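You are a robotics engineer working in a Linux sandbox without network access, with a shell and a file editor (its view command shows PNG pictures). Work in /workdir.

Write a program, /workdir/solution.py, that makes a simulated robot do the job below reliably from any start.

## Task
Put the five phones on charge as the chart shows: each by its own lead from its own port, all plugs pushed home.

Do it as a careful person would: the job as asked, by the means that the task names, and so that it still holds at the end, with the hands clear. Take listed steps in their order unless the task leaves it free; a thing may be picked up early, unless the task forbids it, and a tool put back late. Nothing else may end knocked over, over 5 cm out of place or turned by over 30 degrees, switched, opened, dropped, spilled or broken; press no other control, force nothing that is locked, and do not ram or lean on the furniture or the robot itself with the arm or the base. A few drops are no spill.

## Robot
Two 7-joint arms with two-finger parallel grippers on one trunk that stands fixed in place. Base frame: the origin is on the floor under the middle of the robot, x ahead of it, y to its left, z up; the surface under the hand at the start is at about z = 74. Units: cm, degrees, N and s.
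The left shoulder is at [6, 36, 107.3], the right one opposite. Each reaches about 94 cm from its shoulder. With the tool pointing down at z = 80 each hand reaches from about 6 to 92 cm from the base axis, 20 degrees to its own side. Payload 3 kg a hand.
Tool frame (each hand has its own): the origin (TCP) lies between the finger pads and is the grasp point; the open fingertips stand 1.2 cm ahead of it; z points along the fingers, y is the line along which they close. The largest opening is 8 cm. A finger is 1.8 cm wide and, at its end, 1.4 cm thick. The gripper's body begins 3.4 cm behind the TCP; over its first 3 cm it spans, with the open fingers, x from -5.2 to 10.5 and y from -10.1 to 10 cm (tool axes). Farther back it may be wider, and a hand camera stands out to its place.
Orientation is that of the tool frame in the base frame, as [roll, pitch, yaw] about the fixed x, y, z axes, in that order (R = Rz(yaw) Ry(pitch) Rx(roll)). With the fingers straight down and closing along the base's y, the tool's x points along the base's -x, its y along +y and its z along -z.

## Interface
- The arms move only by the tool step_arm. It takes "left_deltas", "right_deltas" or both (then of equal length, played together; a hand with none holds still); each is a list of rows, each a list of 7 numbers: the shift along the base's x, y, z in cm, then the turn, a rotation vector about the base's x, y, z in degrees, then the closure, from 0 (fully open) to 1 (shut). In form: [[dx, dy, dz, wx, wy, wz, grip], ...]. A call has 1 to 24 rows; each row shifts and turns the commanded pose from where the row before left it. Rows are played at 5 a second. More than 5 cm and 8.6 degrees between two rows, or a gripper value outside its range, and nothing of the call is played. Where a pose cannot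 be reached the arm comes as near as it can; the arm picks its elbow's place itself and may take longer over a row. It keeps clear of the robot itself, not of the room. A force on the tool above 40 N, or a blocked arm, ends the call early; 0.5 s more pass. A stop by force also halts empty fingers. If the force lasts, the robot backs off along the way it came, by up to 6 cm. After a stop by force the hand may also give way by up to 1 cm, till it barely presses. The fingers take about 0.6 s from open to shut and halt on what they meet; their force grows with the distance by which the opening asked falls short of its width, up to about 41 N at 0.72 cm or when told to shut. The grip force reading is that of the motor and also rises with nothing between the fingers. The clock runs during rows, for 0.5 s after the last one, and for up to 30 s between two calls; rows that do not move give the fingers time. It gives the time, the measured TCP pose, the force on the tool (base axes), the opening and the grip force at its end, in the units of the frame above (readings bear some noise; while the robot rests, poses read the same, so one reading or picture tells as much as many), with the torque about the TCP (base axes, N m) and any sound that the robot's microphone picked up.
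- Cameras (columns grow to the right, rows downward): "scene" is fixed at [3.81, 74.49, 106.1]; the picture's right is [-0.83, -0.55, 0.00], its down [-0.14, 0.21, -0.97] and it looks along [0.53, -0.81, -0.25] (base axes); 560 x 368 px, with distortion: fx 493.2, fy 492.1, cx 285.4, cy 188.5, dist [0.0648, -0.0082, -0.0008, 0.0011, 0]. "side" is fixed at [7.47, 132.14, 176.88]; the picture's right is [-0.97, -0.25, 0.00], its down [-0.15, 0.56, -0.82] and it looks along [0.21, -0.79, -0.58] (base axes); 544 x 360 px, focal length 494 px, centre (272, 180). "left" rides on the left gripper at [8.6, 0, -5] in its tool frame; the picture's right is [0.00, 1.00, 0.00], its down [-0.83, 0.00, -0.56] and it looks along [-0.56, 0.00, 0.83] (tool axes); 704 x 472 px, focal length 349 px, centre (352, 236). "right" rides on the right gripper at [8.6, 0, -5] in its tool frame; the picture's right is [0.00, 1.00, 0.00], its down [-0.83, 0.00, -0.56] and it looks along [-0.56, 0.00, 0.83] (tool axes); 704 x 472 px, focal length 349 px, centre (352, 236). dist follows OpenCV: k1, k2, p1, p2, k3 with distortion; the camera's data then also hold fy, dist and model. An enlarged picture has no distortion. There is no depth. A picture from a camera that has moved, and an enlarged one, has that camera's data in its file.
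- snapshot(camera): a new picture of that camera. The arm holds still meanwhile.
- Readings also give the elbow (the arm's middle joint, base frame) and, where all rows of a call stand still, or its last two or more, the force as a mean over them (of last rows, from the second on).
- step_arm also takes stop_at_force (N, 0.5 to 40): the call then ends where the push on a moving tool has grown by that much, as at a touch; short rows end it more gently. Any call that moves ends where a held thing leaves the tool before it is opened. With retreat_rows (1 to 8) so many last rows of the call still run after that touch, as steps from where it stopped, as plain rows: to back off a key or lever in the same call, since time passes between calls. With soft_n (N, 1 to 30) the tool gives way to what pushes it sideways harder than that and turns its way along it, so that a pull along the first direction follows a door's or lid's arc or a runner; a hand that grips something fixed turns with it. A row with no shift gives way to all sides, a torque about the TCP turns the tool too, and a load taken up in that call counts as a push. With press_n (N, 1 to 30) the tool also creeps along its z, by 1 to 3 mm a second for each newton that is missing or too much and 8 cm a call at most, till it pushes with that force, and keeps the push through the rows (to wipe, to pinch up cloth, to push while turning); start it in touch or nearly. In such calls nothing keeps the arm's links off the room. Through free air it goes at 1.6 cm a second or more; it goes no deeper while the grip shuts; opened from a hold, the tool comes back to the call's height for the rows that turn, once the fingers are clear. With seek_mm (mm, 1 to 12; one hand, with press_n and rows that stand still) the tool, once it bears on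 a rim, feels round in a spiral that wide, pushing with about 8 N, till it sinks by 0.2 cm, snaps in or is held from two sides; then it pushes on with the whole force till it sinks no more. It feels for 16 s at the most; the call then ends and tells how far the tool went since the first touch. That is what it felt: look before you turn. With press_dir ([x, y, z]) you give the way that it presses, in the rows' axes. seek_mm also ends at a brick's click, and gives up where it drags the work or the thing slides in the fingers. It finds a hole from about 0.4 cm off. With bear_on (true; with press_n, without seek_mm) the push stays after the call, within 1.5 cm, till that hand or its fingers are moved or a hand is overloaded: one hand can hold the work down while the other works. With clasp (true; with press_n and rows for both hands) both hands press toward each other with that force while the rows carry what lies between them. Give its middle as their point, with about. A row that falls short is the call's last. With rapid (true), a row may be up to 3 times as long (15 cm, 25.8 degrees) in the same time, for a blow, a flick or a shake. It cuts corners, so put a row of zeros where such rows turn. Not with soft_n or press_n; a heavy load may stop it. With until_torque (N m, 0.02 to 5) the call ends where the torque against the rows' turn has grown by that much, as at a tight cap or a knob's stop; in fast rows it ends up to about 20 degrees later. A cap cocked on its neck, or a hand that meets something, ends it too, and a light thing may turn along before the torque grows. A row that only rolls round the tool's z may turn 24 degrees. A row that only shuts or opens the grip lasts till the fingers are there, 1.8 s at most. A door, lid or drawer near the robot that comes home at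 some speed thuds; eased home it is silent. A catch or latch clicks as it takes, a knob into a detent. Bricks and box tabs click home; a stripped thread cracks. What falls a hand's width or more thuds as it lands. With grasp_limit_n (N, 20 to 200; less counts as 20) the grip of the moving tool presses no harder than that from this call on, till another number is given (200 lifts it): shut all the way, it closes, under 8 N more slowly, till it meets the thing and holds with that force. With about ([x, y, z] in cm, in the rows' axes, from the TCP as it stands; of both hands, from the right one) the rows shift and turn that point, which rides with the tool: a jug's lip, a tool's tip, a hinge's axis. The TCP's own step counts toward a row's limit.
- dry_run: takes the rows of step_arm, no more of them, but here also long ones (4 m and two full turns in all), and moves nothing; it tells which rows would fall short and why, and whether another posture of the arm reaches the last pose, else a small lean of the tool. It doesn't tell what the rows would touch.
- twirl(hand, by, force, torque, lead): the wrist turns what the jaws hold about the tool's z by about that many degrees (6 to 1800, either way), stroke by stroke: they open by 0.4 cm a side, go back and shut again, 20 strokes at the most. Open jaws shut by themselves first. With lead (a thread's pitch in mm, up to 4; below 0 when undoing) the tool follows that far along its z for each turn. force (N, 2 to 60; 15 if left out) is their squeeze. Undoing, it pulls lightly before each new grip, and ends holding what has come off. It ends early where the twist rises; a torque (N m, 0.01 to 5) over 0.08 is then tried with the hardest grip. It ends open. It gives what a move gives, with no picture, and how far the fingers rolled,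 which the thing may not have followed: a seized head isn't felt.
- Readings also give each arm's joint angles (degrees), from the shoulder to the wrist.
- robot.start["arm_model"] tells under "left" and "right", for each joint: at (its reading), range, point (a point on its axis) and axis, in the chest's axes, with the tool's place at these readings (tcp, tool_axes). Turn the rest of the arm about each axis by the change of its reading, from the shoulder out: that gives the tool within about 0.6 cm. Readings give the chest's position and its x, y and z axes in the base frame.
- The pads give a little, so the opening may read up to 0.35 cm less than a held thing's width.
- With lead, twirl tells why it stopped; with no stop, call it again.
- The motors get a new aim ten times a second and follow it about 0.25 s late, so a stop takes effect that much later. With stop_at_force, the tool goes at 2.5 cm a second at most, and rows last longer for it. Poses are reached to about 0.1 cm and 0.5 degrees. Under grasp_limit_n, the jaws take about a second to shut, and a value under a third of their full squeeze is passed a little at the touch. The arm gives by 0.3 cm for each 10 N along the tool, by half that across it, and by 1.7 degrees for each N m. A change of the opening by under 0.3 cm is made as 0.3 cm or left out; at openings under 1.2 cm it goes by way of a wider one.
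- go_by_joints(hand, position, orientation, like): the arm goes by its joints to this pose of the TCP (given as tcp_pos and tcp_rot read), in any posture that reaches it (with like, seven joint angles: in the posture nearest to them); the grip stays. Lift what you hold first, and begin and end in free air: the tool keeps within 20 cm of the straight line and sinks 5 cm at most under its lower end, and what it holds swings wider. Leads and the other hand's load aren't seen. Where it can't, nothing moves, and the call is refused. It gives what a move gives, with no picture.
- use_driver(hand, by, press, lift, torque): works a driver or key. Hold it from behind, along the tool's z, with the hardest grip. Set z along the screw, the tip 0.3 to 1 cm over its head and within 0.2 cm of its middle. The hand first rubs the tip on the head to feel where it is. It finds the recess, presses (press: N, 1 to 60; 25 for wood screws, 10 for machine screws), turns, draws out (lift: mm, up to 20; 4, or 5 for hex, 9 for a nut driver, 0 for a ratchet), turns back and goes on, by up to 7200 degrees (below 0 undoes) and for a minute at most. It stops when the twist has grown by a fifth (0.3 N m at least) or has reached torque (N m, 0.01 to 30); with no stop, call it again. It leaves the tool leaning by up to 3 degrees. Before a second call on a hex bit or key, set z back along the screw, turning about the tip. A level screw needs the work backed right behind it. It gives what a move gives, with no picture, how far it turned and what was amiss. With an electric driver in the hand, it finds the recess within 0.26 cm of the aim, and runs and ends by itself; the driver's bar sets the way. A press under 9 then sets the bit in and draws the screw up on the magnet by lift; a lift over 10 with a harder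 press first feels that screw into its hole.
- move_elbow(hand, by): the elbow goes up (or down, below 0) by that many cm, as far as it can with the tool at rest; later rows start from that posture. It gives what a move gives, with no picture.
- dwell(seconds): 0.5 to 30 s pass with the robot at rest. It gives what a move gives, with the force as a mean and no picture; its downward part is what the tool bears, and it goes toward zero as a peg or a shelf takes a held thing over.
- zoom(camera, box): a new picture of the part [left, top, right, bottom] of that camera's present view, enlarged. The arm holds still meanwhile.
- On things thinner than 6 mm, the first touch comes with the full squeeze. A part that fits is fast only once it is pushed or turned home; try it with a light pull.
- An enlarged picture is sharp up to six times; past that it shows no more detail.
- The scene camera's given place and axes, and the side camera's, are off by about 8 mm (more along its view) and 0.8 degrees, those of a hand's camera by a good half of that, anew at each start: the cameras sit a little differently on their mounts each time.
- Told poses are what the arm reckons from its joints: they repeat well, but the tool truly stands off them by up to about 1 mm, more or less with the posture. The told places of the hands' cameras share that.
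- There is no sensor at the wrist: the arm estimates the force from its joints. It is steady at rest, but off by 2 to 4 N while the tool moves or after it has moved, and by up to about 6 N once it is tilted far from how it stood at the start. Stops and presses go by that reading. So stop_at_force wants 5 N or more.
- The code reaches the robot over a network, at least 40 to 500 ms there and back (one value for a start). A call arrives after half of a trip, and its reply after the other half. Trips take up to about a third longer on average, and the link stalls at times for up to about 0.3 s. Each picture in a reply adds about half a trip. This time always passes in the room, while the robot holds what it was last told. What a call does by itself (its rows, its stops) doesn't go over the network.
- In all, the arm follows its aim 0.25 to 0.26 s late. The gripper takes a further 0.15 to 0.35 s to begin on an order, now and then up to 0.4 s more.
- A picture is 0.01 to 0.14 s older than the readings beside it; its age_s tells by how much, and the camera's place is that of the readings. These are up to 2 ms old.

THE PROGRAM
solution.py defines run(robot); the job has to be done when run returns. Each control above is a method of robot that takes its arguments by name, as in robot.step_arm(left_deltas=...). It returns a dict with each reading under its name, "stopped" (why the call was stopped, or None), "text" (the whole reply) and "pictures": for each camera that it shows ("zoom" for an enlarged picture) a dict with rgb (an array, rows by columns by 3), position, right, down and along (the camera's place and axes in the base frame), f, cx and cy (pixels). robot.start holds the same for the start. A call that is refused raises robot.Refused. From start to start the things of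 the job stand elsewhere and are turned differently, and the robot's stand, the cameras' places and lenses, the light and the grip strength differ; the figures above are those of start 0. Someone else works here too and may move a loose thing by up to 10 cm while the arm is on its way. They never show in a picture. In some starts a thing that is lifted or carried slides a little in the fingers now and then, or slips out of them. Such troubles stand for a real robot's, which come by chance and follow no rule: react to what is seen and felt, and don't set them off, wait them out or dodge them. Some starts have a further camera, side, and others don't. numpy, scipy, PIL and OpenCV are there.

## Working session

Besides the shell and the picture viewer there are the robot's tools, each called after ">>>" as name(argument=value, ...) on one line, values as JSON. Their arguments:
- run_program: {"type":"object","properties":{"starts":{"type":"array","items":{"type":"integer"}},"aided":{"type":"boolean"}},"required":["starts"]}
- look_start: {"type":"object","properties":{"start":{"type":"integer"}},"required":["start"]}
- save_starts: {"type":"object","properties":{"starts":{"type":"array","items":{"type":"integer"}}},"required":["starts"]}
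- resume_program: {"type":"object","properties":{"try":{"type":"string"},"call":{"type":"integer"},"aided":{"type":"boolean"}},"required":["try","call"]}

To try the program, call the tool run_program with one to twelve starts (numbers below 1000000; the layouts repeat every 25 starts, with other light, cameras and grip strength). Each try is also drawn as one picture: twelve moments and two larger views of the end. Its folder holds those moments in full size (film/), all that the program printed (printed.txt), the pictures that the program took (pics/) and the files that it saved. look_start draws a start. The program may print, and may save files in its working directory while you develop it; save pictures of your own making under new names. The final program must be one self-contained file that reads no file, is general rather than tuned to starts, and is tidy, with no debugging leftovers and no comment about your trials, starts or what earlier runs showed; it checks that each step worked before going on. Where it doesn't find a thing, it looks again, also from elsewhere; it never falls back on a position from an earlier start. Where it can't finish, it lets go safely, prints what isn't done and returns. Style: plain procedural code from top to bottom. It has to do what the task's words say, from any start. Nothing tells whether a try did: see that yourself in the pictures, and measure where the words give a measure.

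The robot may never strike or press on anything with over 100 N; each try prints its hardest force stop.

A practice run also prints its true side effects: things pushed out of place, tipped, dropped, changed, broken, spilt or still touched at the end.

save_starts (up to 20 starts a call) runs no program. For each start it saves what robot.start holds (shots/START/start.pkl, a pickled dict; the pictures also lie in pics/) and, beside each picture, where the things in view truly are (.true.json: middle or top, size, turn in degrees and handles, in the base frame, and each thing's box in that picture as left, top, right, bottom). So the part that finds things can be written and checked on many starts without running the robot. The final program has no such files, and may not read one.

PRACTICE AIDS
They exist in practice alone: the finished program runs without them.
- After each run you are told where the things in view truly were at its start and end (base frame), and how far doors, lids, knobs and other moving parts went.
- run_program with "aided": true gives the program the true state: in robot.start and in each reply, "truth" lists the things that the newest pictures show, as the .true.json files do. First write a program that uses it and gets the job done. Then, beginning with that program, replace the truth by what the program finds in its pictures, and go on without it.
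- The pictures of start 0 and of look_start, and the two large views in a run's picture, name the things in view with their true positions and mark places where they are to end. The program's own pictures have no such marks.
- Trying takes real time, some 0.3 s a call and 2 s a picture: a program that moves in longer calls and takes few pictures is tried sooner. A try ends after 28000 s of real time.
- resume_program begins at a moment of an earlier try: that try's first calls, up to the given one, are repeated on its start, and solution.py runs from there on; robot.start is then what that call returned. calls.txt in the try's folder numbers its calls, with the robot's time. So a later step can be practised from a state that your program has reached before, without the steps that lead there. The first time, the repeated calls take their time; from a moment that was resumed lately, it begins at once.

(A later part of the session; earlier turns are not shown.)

>>> run_program(starts=[1515,1802,1923,2024,2217,2319], aided=true)

```text
start 1515: the program ran to its end; ended at 465 s after 351 calls; force stops 0; side effects: none; picture: runs/020_start1515/film.png
truly, at the start (base frame, cm): blue charging lead middle [50.5, -19.7, 74.2]; blue flat plug middle [51.9, -46.0, 74.4], turned -177.0 degrees; blue oval plug middle [49.1, 6.4, 74.4], turned 3.0 degrees; pink charging lead middle [40.8, -3.3, 74.2]; pink flat plug middle [39.4, 23.0, 74.4], turned 3.0 degrees; pink oval plug middle [43.6, -29.2, 74.4], turned -167.0 degrees; white charging lead middle [41.9, -16.3, 74.3]; white flat plug middle [40.7, -42.5, 74.4], turned -175.0 degrees; white oval plug middle [43.9, 9.8, 74.4], turned -4.0 degrees; orange charging lead middle [47.5, -5.1,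 74.2]; orange flat plug middle [46.4, 21.1, 74.4], turned 3.0 degrees; orange oval plug middle [48.8, -31.3, 74.4], turned -177.0 degrees; green charging lead middle [32.4, -25.4, 74.2]; green flat plug middle [29.0, 0.6, 74.4], turned 8.0 degrees; green oval plug middle [36.0, -51.4, 74.4], turned -172.0 degrees; teal cased phone middle [58.8, 9.9, 77.2], turned -90.0 degrees
truly, at the end (base frame, cm): blue charging lead middle [50.5, -19.7, 74.2]; blue flat plug middle [51.9, -46.0, 74.4], turned -178.0 degrees; blue oval plug middle [49.1, 6.4, 74.4], turned 3.0 degrees; pink charging lead middle [37.5, -13.4, 75.3]; pink flat plug middle [50.3, -3.9, 77.2], turned -90.0 degrees; pink oval plug middle [50.2, -24.9, 77.2], turned -90.0 degrees; white charging lead middle [38.4, 3.4, 75.2]; white flat plug middle [50.3, -7.5, 77.2], turned -90.0 degrees; white oval plug middle [50.2, 18.3, 77.2], turned -90.0 degrees; orange charging lead middle [39.3, -24.7, 75.1]; orange flat plug middle [50.3, -11.0, 77.2], turned -92.0 degrees; orange oval plug middle [50.2, -41.7, 77.2], turned -90.0 degrees; green charging lead middle [39.0, -19.3, 75.6]; green flat plug middle [50.3, -14.7, 77.2], turned -90.0 degrees; green oval plug middle [50.2, -33.3, 77.2], turned -90.0 degrees; teal cased phone middle [58.8, 9.9, 77.2], turned -90.0 degrees
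Not done: the flat plug of the blue lead is not in its socket.
Not done: the oval plug of the blue lead is not in its socket.
seated 8 turns 35 t 464.5 real 622

start 1802: the program ran to its end; ended at 978 s after 535 calls; force stops 2, the hardest at 40 N; side effects: none; picture: runs/020_start1802/film.png
truly, at the start (base frame, cm): blue charging lead middle [42.9, 13.2, 74.2]; blue flat plug middle [48.7, -12.5, 74.4], turned -167.0 degrees; blue oval plug middle [37.2, 38.7, 74.4], turned 13.0 degrees; pink charging lead middle [45.9, -3.7, 74.2]; pink flat plug middle [44.5, 22.6, 74.4], turned 3.0 degrees; pink oval plug middle [47.3, -29.8, 74.4], turned -177.0 degrees; white charging lead middle [36.3, 2.2, 74.3]; white flat plug middle [36.8, -24.0, 74.4], turned -179.0 degrees; white oval plug middle [36.2, 28.3, 74.4], turned 0.0 degrees; orange charging lead middle [37.1, -6.2, 74.2]; orange flat plug middle [34.6, 19.9, 74.4], turned 4.0 degrees; orange oval plug middle [39.9, -32.2, 74.4], turned -174.0 degrees; green charging lead middle [29.8, 0.3, 74.2]; green flat plug middle [29.2, 26.6, 74.4], turned 2.0 degrees; green oval plug middle [30.6, -25.9, 74.4], turned -179.0 degrees; red cased phone middle [58.8, 28.3, 77.2], turned -90.0 degrees
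truly, at the end (base frame, cm): blue charging lead middle [38.6, 10.1, 75.4]; blue flat plug middle [50.3, 9.7, 77.2], turned -90.0 degrees; blue oval plug middle [50.2, 19.9, 77.2], turned -90.0 degrees; pink charging lead middle [39.4, -5.4, 75.2]; pink flat plug middle [50.3, 6.1, 77.2], turned -90.0 degrees; pink oval plug middle [50.2, -15.0, 77.2], turned -90.0 degrees; white charging lead middle [38.6, 13.1, 75.4]; white flat plug middle [50.3, 2.5, 77.2], turned -90.0 degrees; white oval plug middle [50.2, 28.3, 77.2], turned -90.0 degrees; orange charging lead middle [40.9, -12.4, 75.4]; orange flat plug middle [50.3, -1.1, 77.2], turned -90.0 degrees; orange oval plug middle [50.2, -31.7, 77.2], turned -90.0 degrees; green charging lead middle [39.1, -9.4, 75.4]; green flat plug middle [50.3, -4.7, 77.2], turned -90.0 degrees; green oval plug middle [50.2, -23.3, 77.2], turned -90.0 degrees; teal cased phone middle [58.8, 19.9, 77.2], turned -90.0 degrees
seated 10 turns 28 t 977.1 real 1135

start 1923: the program ran to its end; ended at 868 s after 487 calls; force stops 0; side effects: none; picture: runs/020_start1923/film.png
truly, at the start (base frame, cm): blue charging lead middle [47.1, 4.9, 74.2]; blue flat plug middle [47.3, -21.1, 74.4], turned 170.0 degrees; blue oval plug middle [46.5, 31.0, 74.4], turned 1.0 degrees; pink charging lead middle [49.1, 15.0, 74.3]; pink flat plug middle [51.4, 40.9, 74.4], turned -7.0 degrees; pink oval plug middle [44.2, -10.3, 74.4], turned 167.0 degrees; white charging lead middle [30.2, 17.5, 74.2]; white flat plug middle [33.4, -8.6, 74.4], turned -174.0 degrees; white oval plug middle [27.5, 43.6, 74.4], turned 5.0 degrees; orange charging lead middle [34.9, 14.4, 74.2]; orange flat plug middle [32.5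, 40.5, 74.4], turned 5.0 degrees; orange oval plug middle [37.4, -11.7, 74.4], turned -175.0 degrees; green charging lead middle [31.3, -4.1, 74.2]; green flat plug middle [27.4, 21.9, 74.4], turned 9.0 degrees; green oval plug middle [35.5, -29.9, 74.4], turned -171.0 degrees; red cased phone middle [58.8, 38.3, 77.2], turned -90.0 degrees
truly, at the end (base frame, cm): blue charging lead middle [39.8, 18.4, 75.4]; blue flat plug middle [50.3, 19.7, 77.1], turned -90.0 degrees; blue oval plug middle [50.2, 29.9, 77.2], turned -90.0 degrees; pink charging lead middle [38.8, 6.3, 75.3]; pink flat plug middle [50.3, 16.1, 77.2], turned -90.0 degrees; pink oval plug middle [50.2, -4.9, 77.2], turned -90.0 degrees; white charging lead middle [38.3, 23.6, 75.3]; white flat plug middle [50.3, 12.5, 77.2], turned -90.0 degrees; white oval plug middle [50.2, 38.3, 77.2], turned -90.0 degrees; orange charging lead middle [39.5, -4.3, 75.2]; orange flat plug middle [50.3, 8.9, 77.2], turned -90.0 degrees; orange oval plug middle [50.2, -21.7, 77.2], turned -90.0 degrees; green charging lead middle [39.2, 0.8, 75.5]; green flat plug middle [50.3, 5.3, 77.2], turned -90.0 degrees; green oval plug middle [50.2, -13.3, 77.2], turned -90.0 degrees; purple cased phone middle [58.8, -13.3, 77.2], turned -90.0 degrees
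seated 10 turns 26 t 867.7 real 984

start 2024: the program ran to its end; ended at 1087 s after 611 calls; force stops 0; side effects: none; picture: runs/020_start2024/film.png
truly, at the start (base frame, cm): blue charging lead middle [43.9, 10.4, 74.3]; blue flat plug middle [46.6, -15.6, 74.4], turned -172.0 degrees; blue oval plug middle [41.8, 36.3, 74.4], turned 4.0 degrees; pink charging lead middle [43.9, 5.8, 74.3]; pink flat plug middle [46.1, 31.6, 74.4], turned 4.0 degrees; pink oval plug middle [42.9, -20.0, 74.5], turned -170.0 degrees; white charging lead middle [28.2, 7.5, 74.3]; white flat plug middle [31.7, -18.3, 74.4], turned -168.0 degrees; white oval plug middle [26.3, 33.6, 74.4], turned 8.0 degrees; orange charging lead middle [43.3, -10.5, 74.2]; orange flat plug middle [47.2, 15.4, 74.4], turned -1.0 degrees; orange oval plug middle [39.6, -36.4, 74.4], turned 170.0 degrees; green charging lead middle [31.7, 1.8, 74.2]; green flat plug middle [35.8, 27.2, 74.4], turned -8.0 degrees; green oval plug middle [28.2, -23.1, 74.4], turned -168.0 degrees; teal cased phone middle [58.8, 24.9, 77.2], turned -90.0 degrees
truly, at the end (base frame, cm): blue charging lead middle [40.5, 14.5, 75.5]; blue flat plug middle [50.3, 14.7, 77.2], turned -90.0 degrees; blue oval plug middle [50.2, 24.9, 77.2], turned -90.0 degrees; pink charging lead middle [36.9, 2.5, 74.6]; pink flat plug middle [50.3, 11.1, 77.2], turned -90.0 degrees; pink oval plug middle [30.3, -19.9, 74.7], turned 5.0 degrees; white charging lead middle [37.9, 20.5, 75.4]; white flat plug middle [50.3, 7.5, 77.2], turned -90.0 degrees; white oval plug middle [50.2, 33.3, 77.2], turned -90.0 degrees; orange charging lead middle [37.0, -11.0, 74.9]; orange flat plug middle [44.4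, 8.8, 74.4], turned -67.0 degrees; orange oval plug middle [50.2, -26.6, 77.2], turned -90.0 degrees; green charging lead middle [38.0, -6.3, 75.4]; green flat plug middle [50.3, 0.3, 77.2], turned -90.0 degrees; green oval plug middle [49.9, -18.3, 77.1], turned -90.0 degrees; purple cased phone middle [58.5, -18.3, 77.2], turned -90.0 degrees
Not done: the oval plug of the pink lead is not in its socket.
Not done: the flat plug of the orange lead is not in its socket.
seated 8 turns 34 t 1086.6 real 1210

start 2217: the program ran to its end; ended at 2008 s after 1288 calls; force stops 53, the hardest at 65 N; side effects: none; picture: runs/020_start2217/film.png
truly, at the start (base frame, cm): blue charging lead middle [47.5, 5.3, 74.2]; blue flat plug middle [50.6, -20.8, 74.4], turned -173.0 degrees; blue oval plug middle [44.4, 31.3, 74.4], turned 7.0 degrees; pink charging lead middle [40.3, 2.6, 74.2]; pink flat plug middle [36.9, 28.0, 74.4], turned 1.0 degrees; pink oval plug middle [43.5, -22.6, 74.4], turned 170.0 degrees; white charging lead middle [35.5, -12.8, 74.3]; white flat plug middle [40.3, -38.6, 74.4], turned -171.0 degrees; white oval plug middle [31.0, 12.9, 74.4], turned 8.0 degrees; orange charging lead middle [40.6, -0.6, 74.3]; orange flat plug middle [43.1, 25.5, 74.4], turned -2.0 degrees; orange oval plug middle [37.1, -26.4, 74.5], turned 172.0 degrees; green charging lead middle [33.0, -4.1, 74.2]; green flat plug middle [33.7, 22.1, 74.4], turned 1.0 degrees; green oval plug middle [32.1, -30.1, 74.4], turned 178.0 degrees; purple cased phone middle [58.8, -28.3, 77.2], turned -90.0 degrees
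truly, at the end (base frame, cm): blue charging lead middle [35.7, 8.4, 75.2]; blue flat plug middle [50.2, 4.5, 77.2], turned -83.0 degrees; blue oval plug middle [40.4, 11.1, 74.4], turned -88.0 degrees; pink charging lead middle [39.7, -11.1, 75.6]; pink flat plug middle [50.3, 1.1, 77.2], turned -89.0 degrees; pink oval plug middle [50.2, -19.9, 77.2], turned -90.0 degrees; white charging lead middle [39.7, 8.3, 75.6]; white flat plug middle [50.3, -2.5, 77.2], turned -90.0 degrees; white oval plug middle [50.2, 23.3, 77.2], turned -90.0 degrees; orange charging lead middle [40.7, -18.0, 75.4]; orange flat plug middle [50.3, -6.1, 77.2], turned -90.0 degrees; orange oval plug middle [50.2, -36.7, 77.2], turned -90.0 degrees; green charging lead middle [40.8, -11.9, 75.6]; green flat plug middle [50.2, -9.5, 77.2], turned -97.0 degrees; green oval plug middle [50.2, -28.2, 77.2], turned -91.0 degrees; teal cased phone middle [52.3, 14.9, 77.0], turned -88.0 degrees
Not done: the oval plug of the blue lead is not in its socket.
seated 9 turns 38 t 2007.1 real 2744

start 2319: the program ran to its end; ended at 847 s after 443 calls; force stops 0; side effects: none; picture: runs/020_start2319/film.png
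truly, at the start (base frame, cm): blue charging lead middle [38.5, -15.1, 74.2]; blue flat plug middle [38.1, -41.4, 74.4], turned -179.0 degrees; blue oval plug middle [40.0, 11.0, 74.4], turned -6.0 degrees; pink charging lead middle [45.3, -7.5, 74.4]; pink flat plug middle [48.5, 18.5, 74.4], turned -7.0 degrees; pink oval plug middle [44.2, -33.4, 74.6], turned -175.0 degrees; white charging lead middle [36.3, 2.8, 74.2]; white flat plug middle [31.0, -22.9, 74.4], turned 171.0 degrees; white oval plug middle [41.9, 28.4, 74.4], turned -12.0 degrees; orange charging lead middle [44.2, -24.6, 74.3]; orange flat plug middle [48.0, 1.1, 74.5], turned -15.0 degrees; orange oval plug middle [41.5, -50.5, 74.4], turned 174.0 degrees; green charging lead middle [29.5, -18.1, 74.2]; green flat plug middle [28.8, 8.2, 74.4], turned 2.0 degrees; green oval plug middle [30.4, -44.2, 74.4], turned -178.0 degrees; teal cased phone middle [58.8, 9.9, 77.2], turned -90.0 degrees
truly, at the end (base frame, cm): blue charging lead middle [39.9, -0.9, 75.5]; blue flat plug middle [50.3, -0.3, 77.2], turned -90.0 degrees; blue oval plug middle [50.2, 9.9, 77.2], turned -90.0 degrees; pink charging lead middle [39.6, -10.4, 75.2]; pink flat plug middle [50.3, -3.9, 77.2], turned -90.0 degrees; pink oval plug middle [50.2, -24.9, 77.2], turned -90.0 degrees; white charging lead middle [38.3, 3.8, 75.3]; white flat plug middle [50.3, -7.5, 77.2], turned -90.0 degrees; white oval plug middle [50.2, 18.3, 77.2], turned -90.0 degrees; orange charging lead middle [41.7, -22.0, 74.8]; orange flat plug middle [47.8, 2.3, 74.4], turned -28.0 degrees; orange oval plug middle [50.2, -41.7, 77.2], turned -90.0 degrees; green charging lead middle [39.3, -19.2, 75.5]; green flat plug middle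 [50.3, -14.7, 77.2], turned -90.0 degrees; green oval plug middle [50.2, -33.3, 77.2], turned -90.0 degrees; purple cased phone middle [58.9, -33.3, 77.2], turned -90.0 degrees
Not done: the flat plug of the orange lead is not in its socket.
seated 9 turns 23 t 846.6 real 806
```

```bash
cd /workdir && python3 sumry.py 'runs/020_*' | cut -c1-1100; grep -h RAISED runs/020_*/log.txt | head -5;  grep -h STOPPED runs/020_*/log.txt | sed 's/.*\[\x27/[/' | cut -c1-40 | sort | uniq -c | sort -rn | head -8
```

```text
020_start1515 seated 8 t 464 grip 33.5 ^^^ gFr@27:h+ oFl@50:h+ pFl@72:h+ wOl@95:h+ DbO@117:none DbO@121:none DbO@125:none DbO@129:none DbO@133:none DbO@137:none DbF@141:none DbF@145:none DbF@149:none DbF@153:none DwF@157:pinch! DwF@172:pinch wFr@187:h-# DbO@210:none DbF@214:none DbO@218:none DbF@222:none DbO@226:none pOr@230:h+ DbF@252:none oOr@256:h-# DgO@279:pinch gOr@296:h+ DbO@319:none DbF@323:none DbO@327:none DbF@331:none DbO@335:none DbF@339:none DbF@343:none DbF@347:none
020_start1802 seated 10 t 977 grip 40.0  gFr@24:h+ oFl@47:h+^ pFl@71:! DpF@82:pinch pFl@96:h+ bOl@118:h+ wOl@141:h+ DbF@164:pinch! DbF@179:pinch DbF@193:pinch DbF@209:pinch! wFr@225:nF wFr@244:h+^ DbF@268:pinch^ bFr@284:h+ DpO@307:pinch DpO@322:pinch DpO@338:pinch DpO@353:pinch DgO@368:pinch DgO@384:pinch DgO@400:pinch DgO@416:pinch oOr@432:h+^ DpO@456:pinch DgO@472:pinch pOl@487:h-# gOl@511:h-#
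020_start1923 seated 10 t 868 grip 30.2 !^ gFr@25:h+ DoF@48:pinch oFr@63:h+ DpF@86:hook!^ DpF@98:hook!s! DpF@109:hook! DpF@120:hook! DpF@131:hook!s pFl@142:!h+ bOl@164:h+ DwO@186:pinch wOl@202:hh+ bFl@229:h-# wFl@252:h+ pOr@275:L^ pOl@292:nF pOl@311:h-=-=-=-=AL pOr@366:h+ gOr@389:! DgO@396:pinch! gOr@404:! DgO@411:pinch! oOr@419:! DoO@426:pinch oOr@441:h+ gOr@464:h+
020_start2024 seated 8 t 1087 grip 24.9  gFl@24:h+ DoF@47:hook^ oFl@59: DoF@70:pinch oFl@85: pFl@98:h+ DoF@120:pinch DoF@135:pinch bOl@150:h+ wOr@172:s DwO@179:pinch wOl@195:h+ DoF@218:pinch! DoF@232:pinch bFl@247:h+ DoF@269:pinch wFr@284:h-#^ DoF@309:pinch DoF@324:pinch pOr@339:F pOr@357:nF pOr@375:nF DpO@394:pinch gOl@409:h+ DoF@432:pinch oOr@447:h+ pOr@470:F pOr@488:F DpO@506:pinch pOr@522:F pOr@540:F DpO@558:pinch^ pOl@575:!F pOl@593:!F
020_start2217 seated 9 t 2007 grip 39.1  gFl@24:h+ oFl@47:h+ pFl@69:h+ bOl@92:h+ wOl@115:hh+ DbF@142:pinch DbF@157:pinch DbF@172:pinch DbF@187:pinch wFr@202:h+ DbF@225:pinch bOl@241:h-=-=-=-=-=-=-=L<pop> bOl@316:h!-!-!-!-!-!-!-L bOl@382:h!-!-!-!-!-!-!-L bOl@448:h!!-!-!-!-!-!-!-L bOl@514:h!-!-!-!-!-!-!-L<thud> bOl@582:h!-!-!-!-!-!-!-L^ bOl@649:h!-!-!-!-!-!-!-L<thud> DbF@717:pinch bOl@732:h!-!-!-!-!--!-L pOr@798:hAL pOr@820:hAL pOr@843:h-=+ DbF@874:pinch gOl@889:s^ DgO@897:pinch! gOr@913:h+ oOl@936:hhL oOr@958:h+^ bOl@982:h!--!-!---=!-L bFr@1051:h<pop>+^ DgO@1078:pinch^ gOr@1094:h<pop>+ DpO@1117:none DpO@1121:none bOl@1125:<thud>h--=----=-L pOr@1195:h-# bOl@1218:h---=---=-L
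020_start2319 seated 9 t 847 grip 28.6 ^^ gFr@28:h+ DoF@51:pinch DoF@66:pinch DoF@81:pinch DoF@96:pinch DpF@111:hook pFl@123:h+ DoF@145:pinch DoF@160:pinch^ bOl@175:h+ wOl@198:h+ DoF@221:pinch DoF@236:pinch bFr@251:h+ DoF@274:pinch wFl@290:h+ DoF@313:pinch DoF@329:pinch pOr@344:h+ DgO@366:pinch gOr@382:h+ DoF@405:pinch oOr@420:h+
[13 11]       RAISED right [10.5, -13.71, 130.71] [17.31, -29.49, 137.2]
[19 19]       RAISED right [6.43, -14.81, 132.1] [12.59, -21.31, 135.69]
[22 23]       RAISED right [2.61, -26.89, 138.51] [3.61, -28.39, 139.01]
[69 109]       RAISED left [6.31, 24.81, 138.01] [8.0, 30.91, 139.5]
[266 479]       RAISED right [12.79, -48.01, 136.9] [10.09, -40.69, 139.39]
      1 [work', 'overview'] [-1.0, -0.9, -0.2] [
      1 [take_turn', 'plug_in'] [1.9, 1.1, 2.1] 
      1 [take_turn', 'plug_in'] [1.4, 1.6, 5.7] 
      1 [take_turn', 'plug_in'] [1.3, 0.0, 5.9] 
      1 [take_turn', 'plug_in'] [0.9, 1.4, 3.7] 
      1 [take_turn', 'plug_in'] [0.7, 2.7, 6.4] 
      1 [take_turn', 'plug_in'] [0.6, -0.2, 2.7]
      1 [take_turn', 'plug_in'] [0.4, 2.2, 4.3] 
```

```bash
cd /workdir && awk -F'[][ ]' '$2>=51 && $2<=110' runs/020_start2319/log.txt | cut -c1-170; grep -h -E "width" runs/020_*/log.txt | awk '{print $NF}' | awk '$1<0.9' | sort | uniq -c | tr '\n' ';'; python3 ov.py runs/020_start2319 51,66,81,96,111,123,145,160
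```

```text
[51 76] overview seated 1 b(-13,-30,-88,1.6) w(-20,-11,-100,1.4) p(-7,-22,-87,1.4) o(-3,13,72,1.8) g(-21,-33,-69,1.4) p(-3,30,82,1.8) b(-12,23,87,1.4) o(-10,-39,-96,1.4) 
[51 76] DRAG orange flat [-3.43 12.83  0.6 ]
[51 76]    hold ('right', 'pinch', array([ -6.19, -12.05,   1.2 , -81.99,   0.  ,   0.  ]))
[56 90]    lower [ -6.19 -12.05   1.05 -81.99   0.     0.  ] left 0.56
[58 92]    width 0.14
[58 92]    place [-9.79 10.5   0.6 ]
[66 109] overview seated 1 b(-13,-30,-88,1.6) w(-20,-11,-100,1.4) o(-4,13,74,1.8) p(-7,-22,-88,1.4) b(-12,23,86,1.4) p(-3,30,82,1.8) g(-21,-33,-70,1.4) o(-10,-39,-96,1.4)
[66 109] DRAG orange flat [-3.53 12.86  0.6 ]
[66 109]    hold ('right', 'pinch', array([ -6.3 , -11.79,   1.2 , -82.75,   0.  ,   0.  ]))
[71 124]    lower [ -6.3  -11.79   1.05 -82.75   0.     0.  ] left 0.51
[73 126]    width 0.19
[73 126]    place [-9.29 10.    0.6 ]
[81 142] overview seated 1 b(-13,-30,-88,1.6) w(-20,-11,-98,1.4) o(-4,13,74,1.8) b(-12,23,86,1.4) p(-3,30,82,1.8) g(-21,-33,-69,1.4) o(-10,-39,-96,1.4) p(-6,-22,-79,1.4) 
[81 142] DRAG orange flat [-3.53 12.96  0.6 ]
[81 142]    hold ('right', 'pinch', array([ -6.36, -11.19,   1.2 , -82.5 ,   0.  ,   0.  ]))
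[86 156]    lower [ -6.36 -11.19   1.05 -82.5    0.     0.  ] left 0.53
[88 158]    width 0.26
[88 158]    place [-9.79  9.5   0.6 ]
[96 175] overview seated 1 b(-13,-30,-88,1.6) w(-20,-11,-100,1.4) o(-3,13,74,1.8) b(-12,23,87,1.4) g(-21,-33,-69,1.4) p(-3,31,82,1.8) o(-10,-39,-96,1.4) p(-6,-22,-84,1.4)
[96 175] DRAG orange flat [-3.43 13.06  0.6 ]
[96 175]    hold ('right', 'pinch', array([ -6.27, -11.26,   1.2 , -83.62,   0.  ,   0.  ]))
[101 189]    lower [ -6.27 -11.26   1.05 -83.62   0.     0.  ] left 0.54
[103 191]    width 0.14
[103 191]    place [-9.79 12.    0.6 ]
     12 0.0;      2 0.09;      1 0.1;      1 0.12;      1 0.13;      4 0.14;      3 0.15;      4 0.17;      2 0.19;      6 0.2;      1 0.24;      1 0.25;      2 0.26;      2 0.29;      4 0.3;      4 0.31;      5 0.32;     11 0.33;      1 0.41;      1 0.42;      1 0.49;      7 0.72;
```

View /workdir/view/a.png

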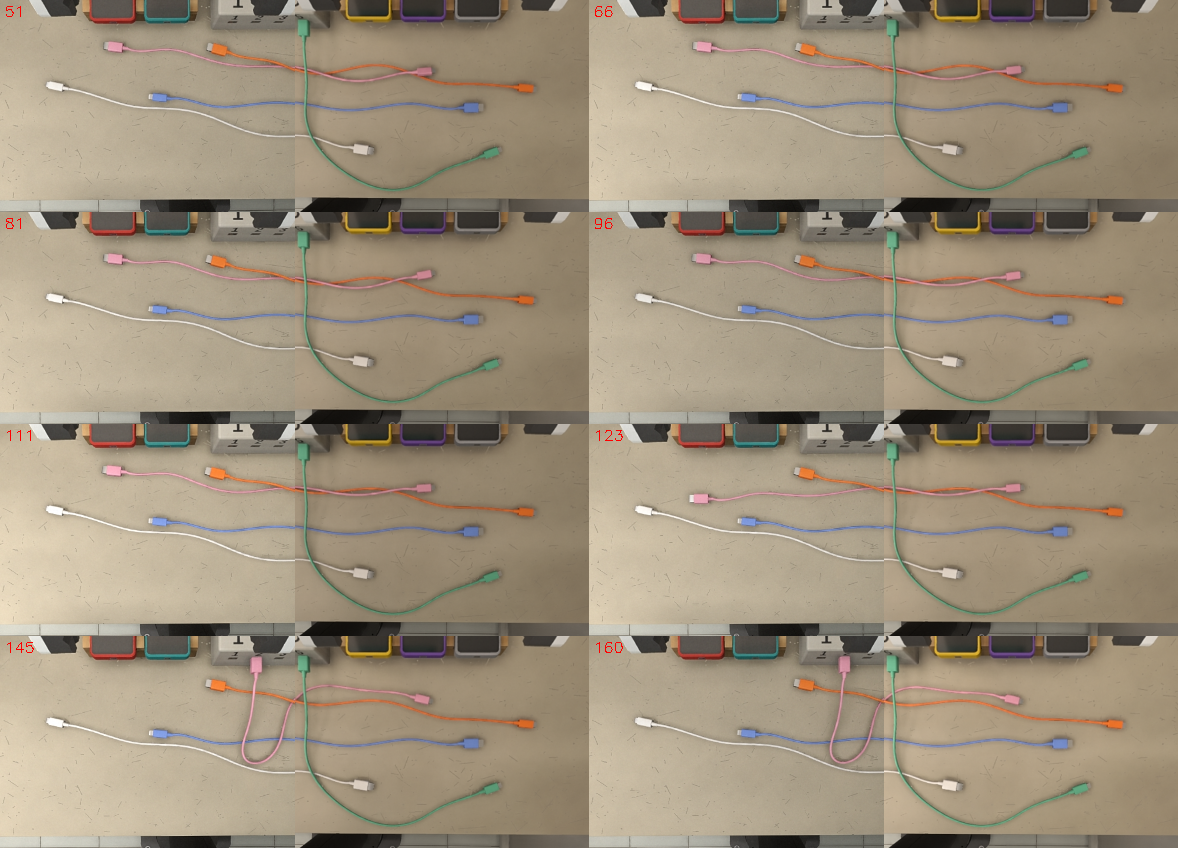

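```bash
cd /workdir && awk -F'[][ ]' '($2>=86 && $2<=150) || ($2>=389 && $2<=426)' runs/020_start1923/log.txt | sed 's/the commanded pose is now.*\[\x27\(.*\)\x27, /\1 /; s/stopped in row/row/; s/  */ /g' | cut -c1-190; grep -h STOPPED runs/020_start{1515,1802,2024}/log.txt | sed 's/stopped in row/row/; s/  */ /g' | cut -c1-200
```

```text
[86 139] overview seated 2 b(-4,-30,-97,1.8) w(-18,-17,-82,1.6) o(-12,-31,-90,1.4) g(-16,-39,-76,1.4) p(-7,-19,-103,1.4) b(-5,23,93,1.4) w(-24,36,97,1.0)
[86 139] DRAG pink flat [ 0.39 31.7 0.6 ]
[86 139] hold ('left', 'hook', array([-1.04, 17.3 , 1.45, 0. , 22. , 0. ]))
[87 139] STOPPED row 5 (right hand): the arm was blocked (forearm on something outside); the com ['approach', 'park'] [0.6, -1.0, 0.9] [0.6, -0.9, 0.4]
[91 150] lower [-1.04 17.3 1.3 0. 22. 0. ] left 0.49
[96 160] RAISED left [11.9, 55.8, 132.6] [8.1, 42.29, 139.31]
[98 162] overview seated 2 b(-4,-30,-98,1.8) w(-18,-17,-81,1.6) p(-7,-19,-106,1.4) o(-12,-31,-90,1.4) g(-16,-39,-78,1.4) b(-8,23,90,1.4) w(-24,36,97,1.0)
[98 162] DRAG pink flat [ 0.39 31.6 0.6 ]
[98 162] hold ('left', 'hook', array([-0.6 , 27.28, 1.45, 0. , 22. , 0. ]))
[99 162] STOPPED row 5 (right hand): the arm was blocked (forearm on something outside); the com ['approach', 'park'] [2.4, 0.0, 0.7] [0.7, 0.4, 0.5]
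[103 175] lower [-0.6 27.28 1.3 0. 22. 0. ] left 0.47
[105 179] SHORT left hand out of reach, approached as far as the arm can: row 5 (row 5: the arm would meet the robot's body; short by 2.8 cm and 7.0 degrees)
[106 181] STOPPED row 1 (left hand): the arm was blocked (arm near the robot's body); the command ['work', 'overview'] [-1.0, -0.9, -0.2] [0.4, 0.1, 1.4]
[109 188] overview seated 2 b(-4,-30,-97,1.8) w(-18,-17,-82,1.6) g(-16,-39,-76,1.4) p(-7,-19,-104,1.4) o(-12,-31,-90,1.4) b(-8,23,90,1.4) w(-24,36,97,1.0)
[109 188] DRAG pink flat [ 0.39 31.6 0.6 ]
[109 188] hold ('left', 'hook', array([-0.64, 27.77, 1.45, 0. , 22. , 0. ]))
[110 188] STOPPED row 6 (right hand): the arm was blocked; approach 'park'] [0.7, 0.4, 2.3] [0.1, -0.3, 2.2]
[114 201] lower [-0.64 27.77 1.3 0. 22. 0. ] left 0.46
[120 210] overview seated 2 b(-4,-30,-96,1.8) w(-18,-17,-81,1.6) o(-12,-31,-90,1.4) g(-16,-39,-76,1.4) p(-7,-19,-104,1.4) b(-8,23,90,1.4) w(-24,36,97,1.0)
[120 210] DRAG pink flat [ 0.39 31.5 0.6 ]
[120 210] hold ('left', 'hook', array([-0.66, 27.48, 1.45, 0. , 22. , 0. ]))
[121 210] STOPPED row 7 (right hand): the arm was blocked; approach 'park'] [0.6, -2.4, 0.9] [-0.5, -0.3, 0.5]
[125 223] lower [-0.66 27.48 1.3 0. 22. 0. ] left 0.52
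[131 232] overview seated 2 b(-4,-30,-97,1.8) w(-18,-17,-81,1.6) o(-12,-31,-90,1.4) g(-16,-39,-76,1.4) p(-7,-19,-106,1.4) b(-8,23,90,1.4) w(-24,36,97,1.0)
[131 232] DRAG pink flat [ 0.39 31.3 0.6 ]
[131 232] hold ('left', 'hook', array([-0.52, 27.33, 1.45, 0. , 22. , 0. ]))
[132 232] STOPPED row 8 (right hand): the arm was blocked; approach 'park'] [1.1, -0.8, 1.1] [-0.8, 0.8, 1.1]
[136 244] lower [-0.52 27.33 1.3 0. 22. 0. ] left 0.47
[137 244] SHORT left hand out of reach, approached as far as the arm can: row 13 (row 13: joint 6 at its end (1 is at the shoulder); short by 0.3 cm and 0.0 degrees)
[142 253] overview seated 2 b(-4,-30,-96,1.8) w(-18,-17,-81,1.6) g(-16,-39,-78,1.4) p(-7,-19,-106,1.4) o(-12,-31,-90,1.4) p(-7,32,95,1.8) b(-8,23,90,1.4) w(-24,36,97,1.0)
[142 253] TURN ('pink', 'flat') left try 6 True
[143 253] STOPPED row 7 (right hand): the arm was blocked (forearm on something outside); the com ['approach', 'park'] [-0.6, -1.1, 0.2] [0.1, -0.6, 1.2]
[148 268] lower [-6.68 32.12 1.3 95. 0. 0. ] left -0.01
[149 269] width 1.5
[150 269] fit [ 0.27 0.01 -0.7 -1. 0. ] [(([ 0.37, -0.02, -0.83]), -1)]
[150 269] held (array([ 0.42, 0.01, -0.87, -1. ]), -0.18) 30.0
[389 710] overview seated 8 g(-19,-28,-68,1.4) o(-13,-29,-52,1.4)
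[389 710] TURN ('green', 'oval') right try 1 True
[391 713] STOPPED row 4 (right hand): the arm was blocked (forearm on something outside); the com ['take_turn', 'approach'] [-0.3, -1.4, 1.0] [-0.2, -0.4, 2.5]
[396 720] overview seated 8 g(-19,-28,-68,1.4) o(-14,-29,-54,1.4)
[396 720] DRAG green oval [-19.08 -27.77 0.6 ]
[396 720] hold ('right', 'pinch', array([-20.2 , -25.01, 1.2 , -66.86, 0. , 0. ]))
[398 723] STOPPED row 4 (right hand): the arm was blocked (forearm on something outside); the com ['drag_cable', 'approach'] [0.8, -0.7, -0.7] [0.5, 0.6, 1.0]
[404 731] overview seated 8 g(-19,-28,-66,1.4) o(-14,-29,-54,1.4)
[404 731] TURN ('green', 'oval') right try 3 True
[406 735] STOPPED row 4 (right hand): the arm was blocked (forearm on something outside); the com ['take_turn', 'approach'] [0.8, -0.9, -0.3] [0.4, 0.0, 1.1]
[411 742] overview seated 8 g(-19,-28,-68,1.4) o(-14,-29,-54,1.4)
[411 742] DRAG green oval [-19.08 -27.77 0.6 ]
[411 742] hold ('right', 'pinch', array([-20.18, -25. , 1.2 , -67.14, 0. , 0. ]))
[413 745] STOPPED row 5 (right hand): the arm was blocked (forearm on something outside); the com ['drag_cable', 'approach'] [0.4, 0.0, -0.4] [-0.4, -0.9, 0.6]
[419 756] overview seated 8 g(-19,-28,-68,1.4) o(-13,-29,-52,1.4)
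[419 756] TURN ('orange', 'oval') right try 1 True
[421 758] STOPPED row 8 (right hand): the arm was blocked; take_turn 'approach'] [2.1, -2.6, -0.3] [0.6, -0.1, 1.4]
[426 767] overview seated 8 g(-19,-28,-66,1.4) o(-14,-29,-54,1.4)
[426 767] DRAG orange oval [-13.52 -29.17 0.6 ]
[426 767] hold ('right', 'pinch', array([-15.66, -26.25, 1.2 , -53.57, 0. , 0. ]))
[166 212] STOPPED row 3 (right hand): the held thing left the tool; the commanded pose is now the ['drag_cable', 'draw_pinched'] [-0.9, 0.4, 0.9] [-0.5, -1.5, -1.2]
[77 123] STOPPED row 5 (left hand): the arm was blocked; the commanded pose is now the measured ['take_turn', 'lower'] [0.4, -0.6, 1.4] [1.3, 0.5, 0.1]
[171 291] STOPPED row 1 (left hand): the force on the tool passed its limit at 40 N (the readings ['drag_cable', 'set_opening'] [1.7, -0.5, 0.9] [0.4, -0.2, -1.6]
[215 377] STOPPED row 5 (left hand): the force on the tool passed its limit at 40 N (the readings ['drag_cable', 'lower'] [1.3, -0.7, 1.2] [0.6, -0.8, -0.4]
[226 389] STOPPED row 3 (right hand): the held thing left the tool; the commanded pose is now the ['drag_cable', 'draw_pinched'] [-2.2, 0.2, -0.8] [0.4, 0.6, 1.1]
[576 1024] STOPPED row 5 (right hand): the arm was blocked (forearm on something outside); the com ['approach', 'park'] [-1.3, -0.9, -1.0] [0.3, 1.1, 1.4]
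[594 1055] STOPPED row 5 (right hand): the arm was blocked (forearm on something outside); the com ['approach', 'park'] [0.0, -0.3, -1.4] [-0.7, 1.9, 2.1]
```

```bash
cd /workdir && python3 ov.py runs/020_start2217 115,142,157,172,187,202,225,241,316,382
```

```text
(no output)
```

View /workdir/view/a.png

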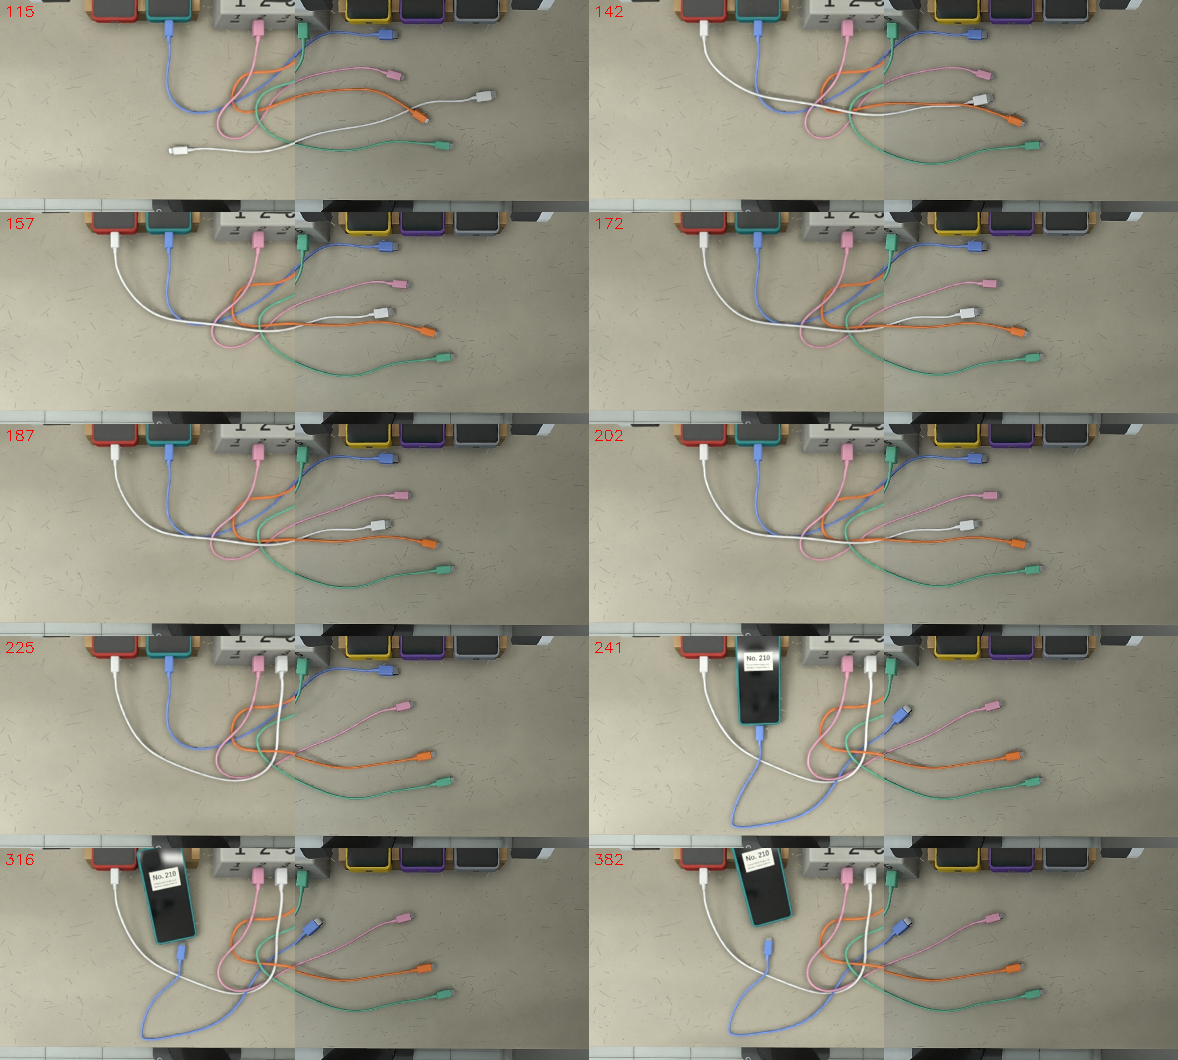

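```bash
cd /workdir && grep -h "lower.* 22\. " runs/01[68]_*/log.txt runs/020_*/log.txt | sed 's/.*lower//; s/[][]//g' | awk '{printf "(%s,%s) %s; ",$1,$2,$NF}'; echo; grep -h "lower.* 1.05 " runs/018_*/log.txt runs/020_*/log.txt | awk '{printf "%.1f\n",$NF}' | sort | uniq -c | tr '\n' ';'; ls runs/020_start1923/film runs/020_start1923/pics | head -20 | tr '\n' ' '
```

```text
(-0.88,-16.21) 0.49; (-0.74,-16.45) 0.18; (-1.67,6.77) 0.17; (-2.36,20.21) 0.19; (-1.45,-11.96) 0.49; (-0.88,28.29) 0.50; (-0.83,26.92) 0.52; (-1.12,28.3) 0.17; (-1.6,8.98) 0.47; (-1.77,-19.12) 0.20; (-1.6,11.38) 0.46; (-0.82,-18.63) 0.18; (-1.79,5.75) 0.54; (-2.97,13.97) 0.44; (-1.69,15.54) 0.15; (-1.29,-11.41) 0.52; (-0.9,16.61) 0.15; (-3.17,7.7) 0.20; (-5.5,22.) -0.01; (-1.04,17.3) 0.49; (-0.6,27.28) 0.47; (-0.64,27.77) 0.46; (-0.66,27.48) 0.52; (-0.52,27.33) 0.47; (-3.03,7.67) 0.18; (-2.18,27.19) 0.18; 
      3 0.1;     58 0.2;      2 0.4;     43 0.5;     12 0.6;      2 0.7;      4 0.8;      1 0.9;runs/020_start1923/film: 00_0s.png 01_37s.png 02_73s.png 03_97s.png 04_139s.png 05_205s.png 06_290s.png 07_401s.png 08_555s.png 09_654s.png 10_767s.png 11_868s.png  runs/020_start1923/pics: 000_left.json 000_left.png 000_right.json 000_right.png 000_scene.json 
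```

```bash
cd /workdir && cat > exp4.py <<'EOF'
def tru(name):
    t=DEV.job.robot.truth[name]; return rel(t['centre']).round(1), t.get('turn',t.get('turned')), t.get('tilt')
def rep(job,tag,hand):
    r=job.reading; say(tag,hand[0],np.round(r[hand+'_joint angles']).astype(int),np.round(r[hand+'_elbow']).astype(int),np.round(r[hand+'_tcp_pos']))
def by_joints(job,hand,pose):
    b=-SIDE[hand]*bearing(from_shoulder(hand,pose))
    job.reading=job.robot.go_by_joints(hand=hand,position=[float(v) for v in pose[:3]],orientation=[float(v) for v in hand_turn(*pose[3:]).as_euler('xyz',degrees=True)],like=[b,0,0,130,0,50,b])
def slide(job,hand,place,yaw,pitch,way,back,height):
    heel=np.array([place[0],place[1],TABLE+height])
    pose=pose_at(heel-hand_turn(yaw,pitch).apply([0.9*(pitch>0),0,TIP]),yaw,pitch)
    approach(job,hand,raised(pose,TABLE+9),0.0)
    left=lower(job,hand,pose-[0,0,0.3,0,0,0])
    p=hand_pose(job,hand); way=np.array([*way,0,0,0,0]); u=way/np.linalg.norm(way)
    move(job,hand,p+way+back*u,p+way,pace=0.4,press_n=6,press_dir=[0,0,-1])
    say('slid',way[:2],'left',round(left-0.3,2),'dz',(hand_pose(job,hand)-p)[:3],job.reading[hand+'_force'])
    withdraw(job,hand)
def work(job):
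    if job.middle>0:
        rep(job,'start','right'); park(job,'right'); rep(job,'park','right')
        by_joints(job,'right',overview_poses(job)['right']); rep(job,'gbj','right'); park(job,'right'); rep(job,'park','right')
        by_joints(job,'right',overview_poses(job)['right']); rep(job,'gbj','right')
        by_joints(job,'right',pose_at([50,-32,126])); rep(job,'gbj park','right')
        by_joints(job,'right',overview_poses(job)['right']); rep(job,'gbj','right')
        for p in ([32,-19,90,-68],[45,-30,84,-90],[45,0,84,90],[30,20,84,100]):
            move(job,'right',pose_at(p[:3],p[3])); rep(job,str(p),'right')
            move(job,'right',overview_poses(job)['right']); rep(job,'  rows back','right')
            by_joints(job,'right',overview_poses(job)['right']); rep(job,'  gbj','right')
        return
    for end,hand,pitch,off,way in ((('orange','flat'),'left',12,0.3,(-8,0)),(('pink','flat'),'left',0,-1.0,(-4,0)),(('blue','oval'),'left',0,0,(-4,4)),(('orange','oval'),'right',22,0.25,(-4,0)),(('blue','flat'),'right',0,0,(0,-4)),(('pink','oval'),'right',0,0,(-6,0))):
        view=overview(job); plug=loose_plugs(job,view)[end]; name=f'{end[0]} {end[1]} plug'
        say('BEFORE',name,tru(name))
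        c=np.array(job.robot.truth[name]['centre'])
        slide(job,hand,c+[off,0,0],0,pitch,way,2.0,PLUGS[end[1]]['height'])
        picture(job,hand); say('AFTER',tru(name))
    overview(job)
EOF
python3 build.py resume runs/020_start1923 86 exp4.py
```

```text
1352 lines
```

>>> resume_program(try="runs/020_start1923", call=86, aided=true)

```text
start 1923: the program ran to its end; ended at 185 s after 19 calls; force stops 0; side effects: none; picture: runs/021_start1923/film.png
truly, at the start (base frame, cm): blue charging lead middle [47.1, 4.9, 74.2]; blue flat plug middle [47.3, -21.1, 74.4], turned 170.0 degrees; blue oval plug middle [46.5, 31.0, 74.4], turned 1.0 degrees; pink charging lead middle [49.1, 15.0, 74.3]; pink flat plug middle [51.4, 40.9, 74.4], turned -7.0 degrees; pink oval plug middle [44.2, -10.3, 74.4], turned 167.0 degrees; white charging lead middle [30.2, 17.5, 74.2]; white flat plug middle [33.4, -8.6, 74.4], turned -174.0 degrees; white oval plug middle [27.5, 43.6, 74.4], turned 5.0 degrees; orange charging lead middle [34.9, 14.4, 74.2]; orange flat plug middle [32.5, 40.5, 74.4], turned 5.0 degrees; orange oval plug middle [37.4, -11.7, 74.4], turned -175.0 degrees; green charging lead middle [31.3, -4.1, 74.2]; green flat plug middle [27.4, 21.9, 74.4], turned 9.0 degrees; green oval plug middle [35.5, -29.9, 74.4], turned -171.0 degrees; red cased phone middle [58.8, 38.3, 77.2], turned -90.0 degrees
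truly, at the end (base frame, cm): blue charging lead middle [47.1, 4.9, 74.2]; blue flat plug middle [47.3, -21.1, 74.4], turned 170.0 degrees; blue oval plug middle [46.5, 31.0, 74.4], turned 1.0 degrees; pink charging lead middle [49.1, 15.0, 74.3]; pink flat plug middle [51.4, 40.9, 74.4], turned -7.0 degrees; pink oval plug middle [44.2, -10.3, 74.4], turned 167.0 degrees; white charging lead middle [30.2, 17.6, 74.2]; white flat plug middle [33.4, -8.5, 74.4], turned -173.0 degrees; white oval plug middle [27.5, 43.6, 74.4], turned 5.0 degrees; orange charging lead middle [37.0, 0.2, 74.8]; orange flat plug middle [50.3, 9.0, 77.2], turned -90.0 degrees; orange oval plug middle [39.2, -22.3, 74.4], turned -179.0 degrees; green charging lead middle [34.3, -7.2, 74.8]; green flat plug middle [50.3, 5.3, 77.2], turned -90.0 degrees; green oval plug middle [35.6, -30.2, 74.4], turned -168.0 degrees; teal cased phone middle [58.8, 29.9, 77.2], turned -90.0 degrees
seated 2 turns 3 t 185.0 real 21
```

```bash
cd /workdir && sed 's/  */ /g' runs/021_start1923/log.txt | cut -c1-150; python3 build.py resume runs/020_start2319 28 exp4.py
```

```text
[87 140] start r [ 66 -5 -38 130 8 78 25] [ 12 -35 139] [ 42. -14. 102.]
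[88 140] STOPPED stopped in row 5 (right hand): the arm was blocked (forearm on something outside); the com ['work', 'park'] [0.4, 0.0, 1.1] [0.4, -1.
[88 142] park r [ 62 -21 -39 126 -7 83 28] [ 8 -43 139] [ 45. -21. 112.]
[89 144] gbj r [ 43 -5 -16 130 10 77 24] [ 11 -34 139] [ 42. -14. 102.]
[90 146] park r [ 32 -22 -21 112 -8 89 12] [ 4 -41 140] [ 50. -32. 126.]
[91 148] gbj r [ 39 -5 -12 130 10 77 23] [ 11 -34 139] [ 42. -14. 102.]
[92 151] gbj park r [ 5 -20 0 112 0 88 5] [ 3 -36 140] [ 50. -32. 126.]
[93 152] gbj r [ 40 -4 -13 130 10 77 24] [ 11 -34 139] [ 42. -14. 102.]
[94 156] [32, -19, 90, -68] r [ 28 -22 6 172 4 30 98] [ 2 -37 140] [ 32. -19. 90.]
[95 159] rows back r [ 41 -5 -13 130 10 78 23] [ 11 -34 139] [ 42. -13. 102.]
[96 160] gbj r [ 41 -4 -13 130 10 77 23] [ 11 -34 139] [ 42. -14. 102.]
[97 163] [45, -30, 84, -90] r [ 25 4 -16 158 3 18 96] [ 16 -34 138] [ 45. -30. 84.]
[98 167] rows back r [ 36 -5 -9 130 10 77 23] [ 11 -34 139] [ 42. -14. 102.]
[99 168] gbj r [ 36 -4 -9 130 11 77 23] [ 11 -34 139] [ 42. -14. 102.]
[100 172] [45, 0, 84, 90] r [ 42 20 0 131 0 30 -48] [ 20 -24 134] [45. -0. 84.]
[101 176] rows back r [ 40 -5 -12 130 10 77 24] [ 11 -34 139] [ 42. -14. 102.]
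[102 177] gbj r [ 40 -4 -12 130 10 77 23] [ 11 -34 139] [ 42. -14. 102.]
[103 180] [30, 20, 84, 100] r [ 58 30 9 114 -8 37 -28] [ 17 -16 131] [30. 20. 84.]
[104 184] rows back r [ 38 -5 -11 130 11 77 23] [ 11 -34 140] [ 42. -14. 102.]
[105 185] gbj r [ 38 -5 -11 130 11 78 23] [ 11 -34 140] [ 42. -14. 102.]
1352 lines
```

>>> resume_program(try="runs/020_start2319", call=28, aided=true)

```text
start 2319: the program ran to its end; ended at 179 s after 85 calls; force stops 6, the hardest at 40 N; side effects: none; picture: runs/022_start2319/film.png
truly, at the start (base frame, cm): blue charging lead middle [38.5, -15.1, 74.2]; blue flat plug middle [38.1, -41.4, 74.4], turned -179.0 degrees; blue oval plug middle [40.0, 11.0, 74.4], turned -6.0 degrees; pink charging lead middle [45.3, -7.5, 74.4]; pink flat plug middle [48.5, 18.5, 74.4], turned -7.0 degrees; pink oval plug middle [44.2, -33.4, 74.6], turned -175.0 degrees; white charging lead middle [36.3, 2.8, 74.2]; white flat plug middle [31.0, -22.9, 74.4], turned 171.0 degrees; white oval plug middle [41.9, 28.4, 74.4], turned -12.0 degrees; orange charging lead middle [44.2, -24.6, 74.3]; orange flat plug middle [48.0, 1.1, 74.5], turned -15.0 degrees; orange oval plug middle [41.5, -50.5, 74.4], turned 174.0 degrees; green charging lead middle [29.5, -18.1, 74.2]; green flat plug middle [28.8, 8.2, 74.4], turned 2.0 degrees; green oval plug middle [30.4, -44.2, 74.4], turned -178.0 degrees; teal cased phone middle [58.8, 9.9, 77.2], turned -90.0 degrees
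truly, at the end (base frame, cm): blue charging lead middle [38.5, -15.8, 74.2]; blue flat plug middle [38.4, -41.9, 74.4], turned 178.0 degrees; blue oval plug middle [38.9, 10.3, 74.4], turned -1.0 degrees; pink charging lead middle [45.2, -7.6, 74.3]; pink flat plug middle [47.6, 18.6, 74.4], turned -7.0 degrees; pink oval plug middle [43.4, -33.8, 74.5], turned 174.0 degrees; white charging lead middle [36.2, 2.9, 74.2]; white flat plug middle [31.0, -22.9, 74.4], turned 171.0 degrees; white oval plug middle [41.9, 28.4, 74.4], turned -12.0 degrees; orange charging lead middle [43.6, -24.6, 74.3]; orange flat plug middle [46.6, 1.4, 74.4], turned -8.0 degrees; orange oval plug middle [39.4, -50.3, 74.4], turned 167.0 degrees; green charging lead middle [29.5, -18.1, 74.2]; green flat plug middle [28.8, 8.2, 74.4], turned 2.0 degrees; green oval plug middle [30.4, -44.2, 74.4], turned -178.0 degrees; teal cased phone middle [58.8, 9.9, 77.2], turned -90.0 degrees
seated 0 turns 0 t 178.6 real 118
```

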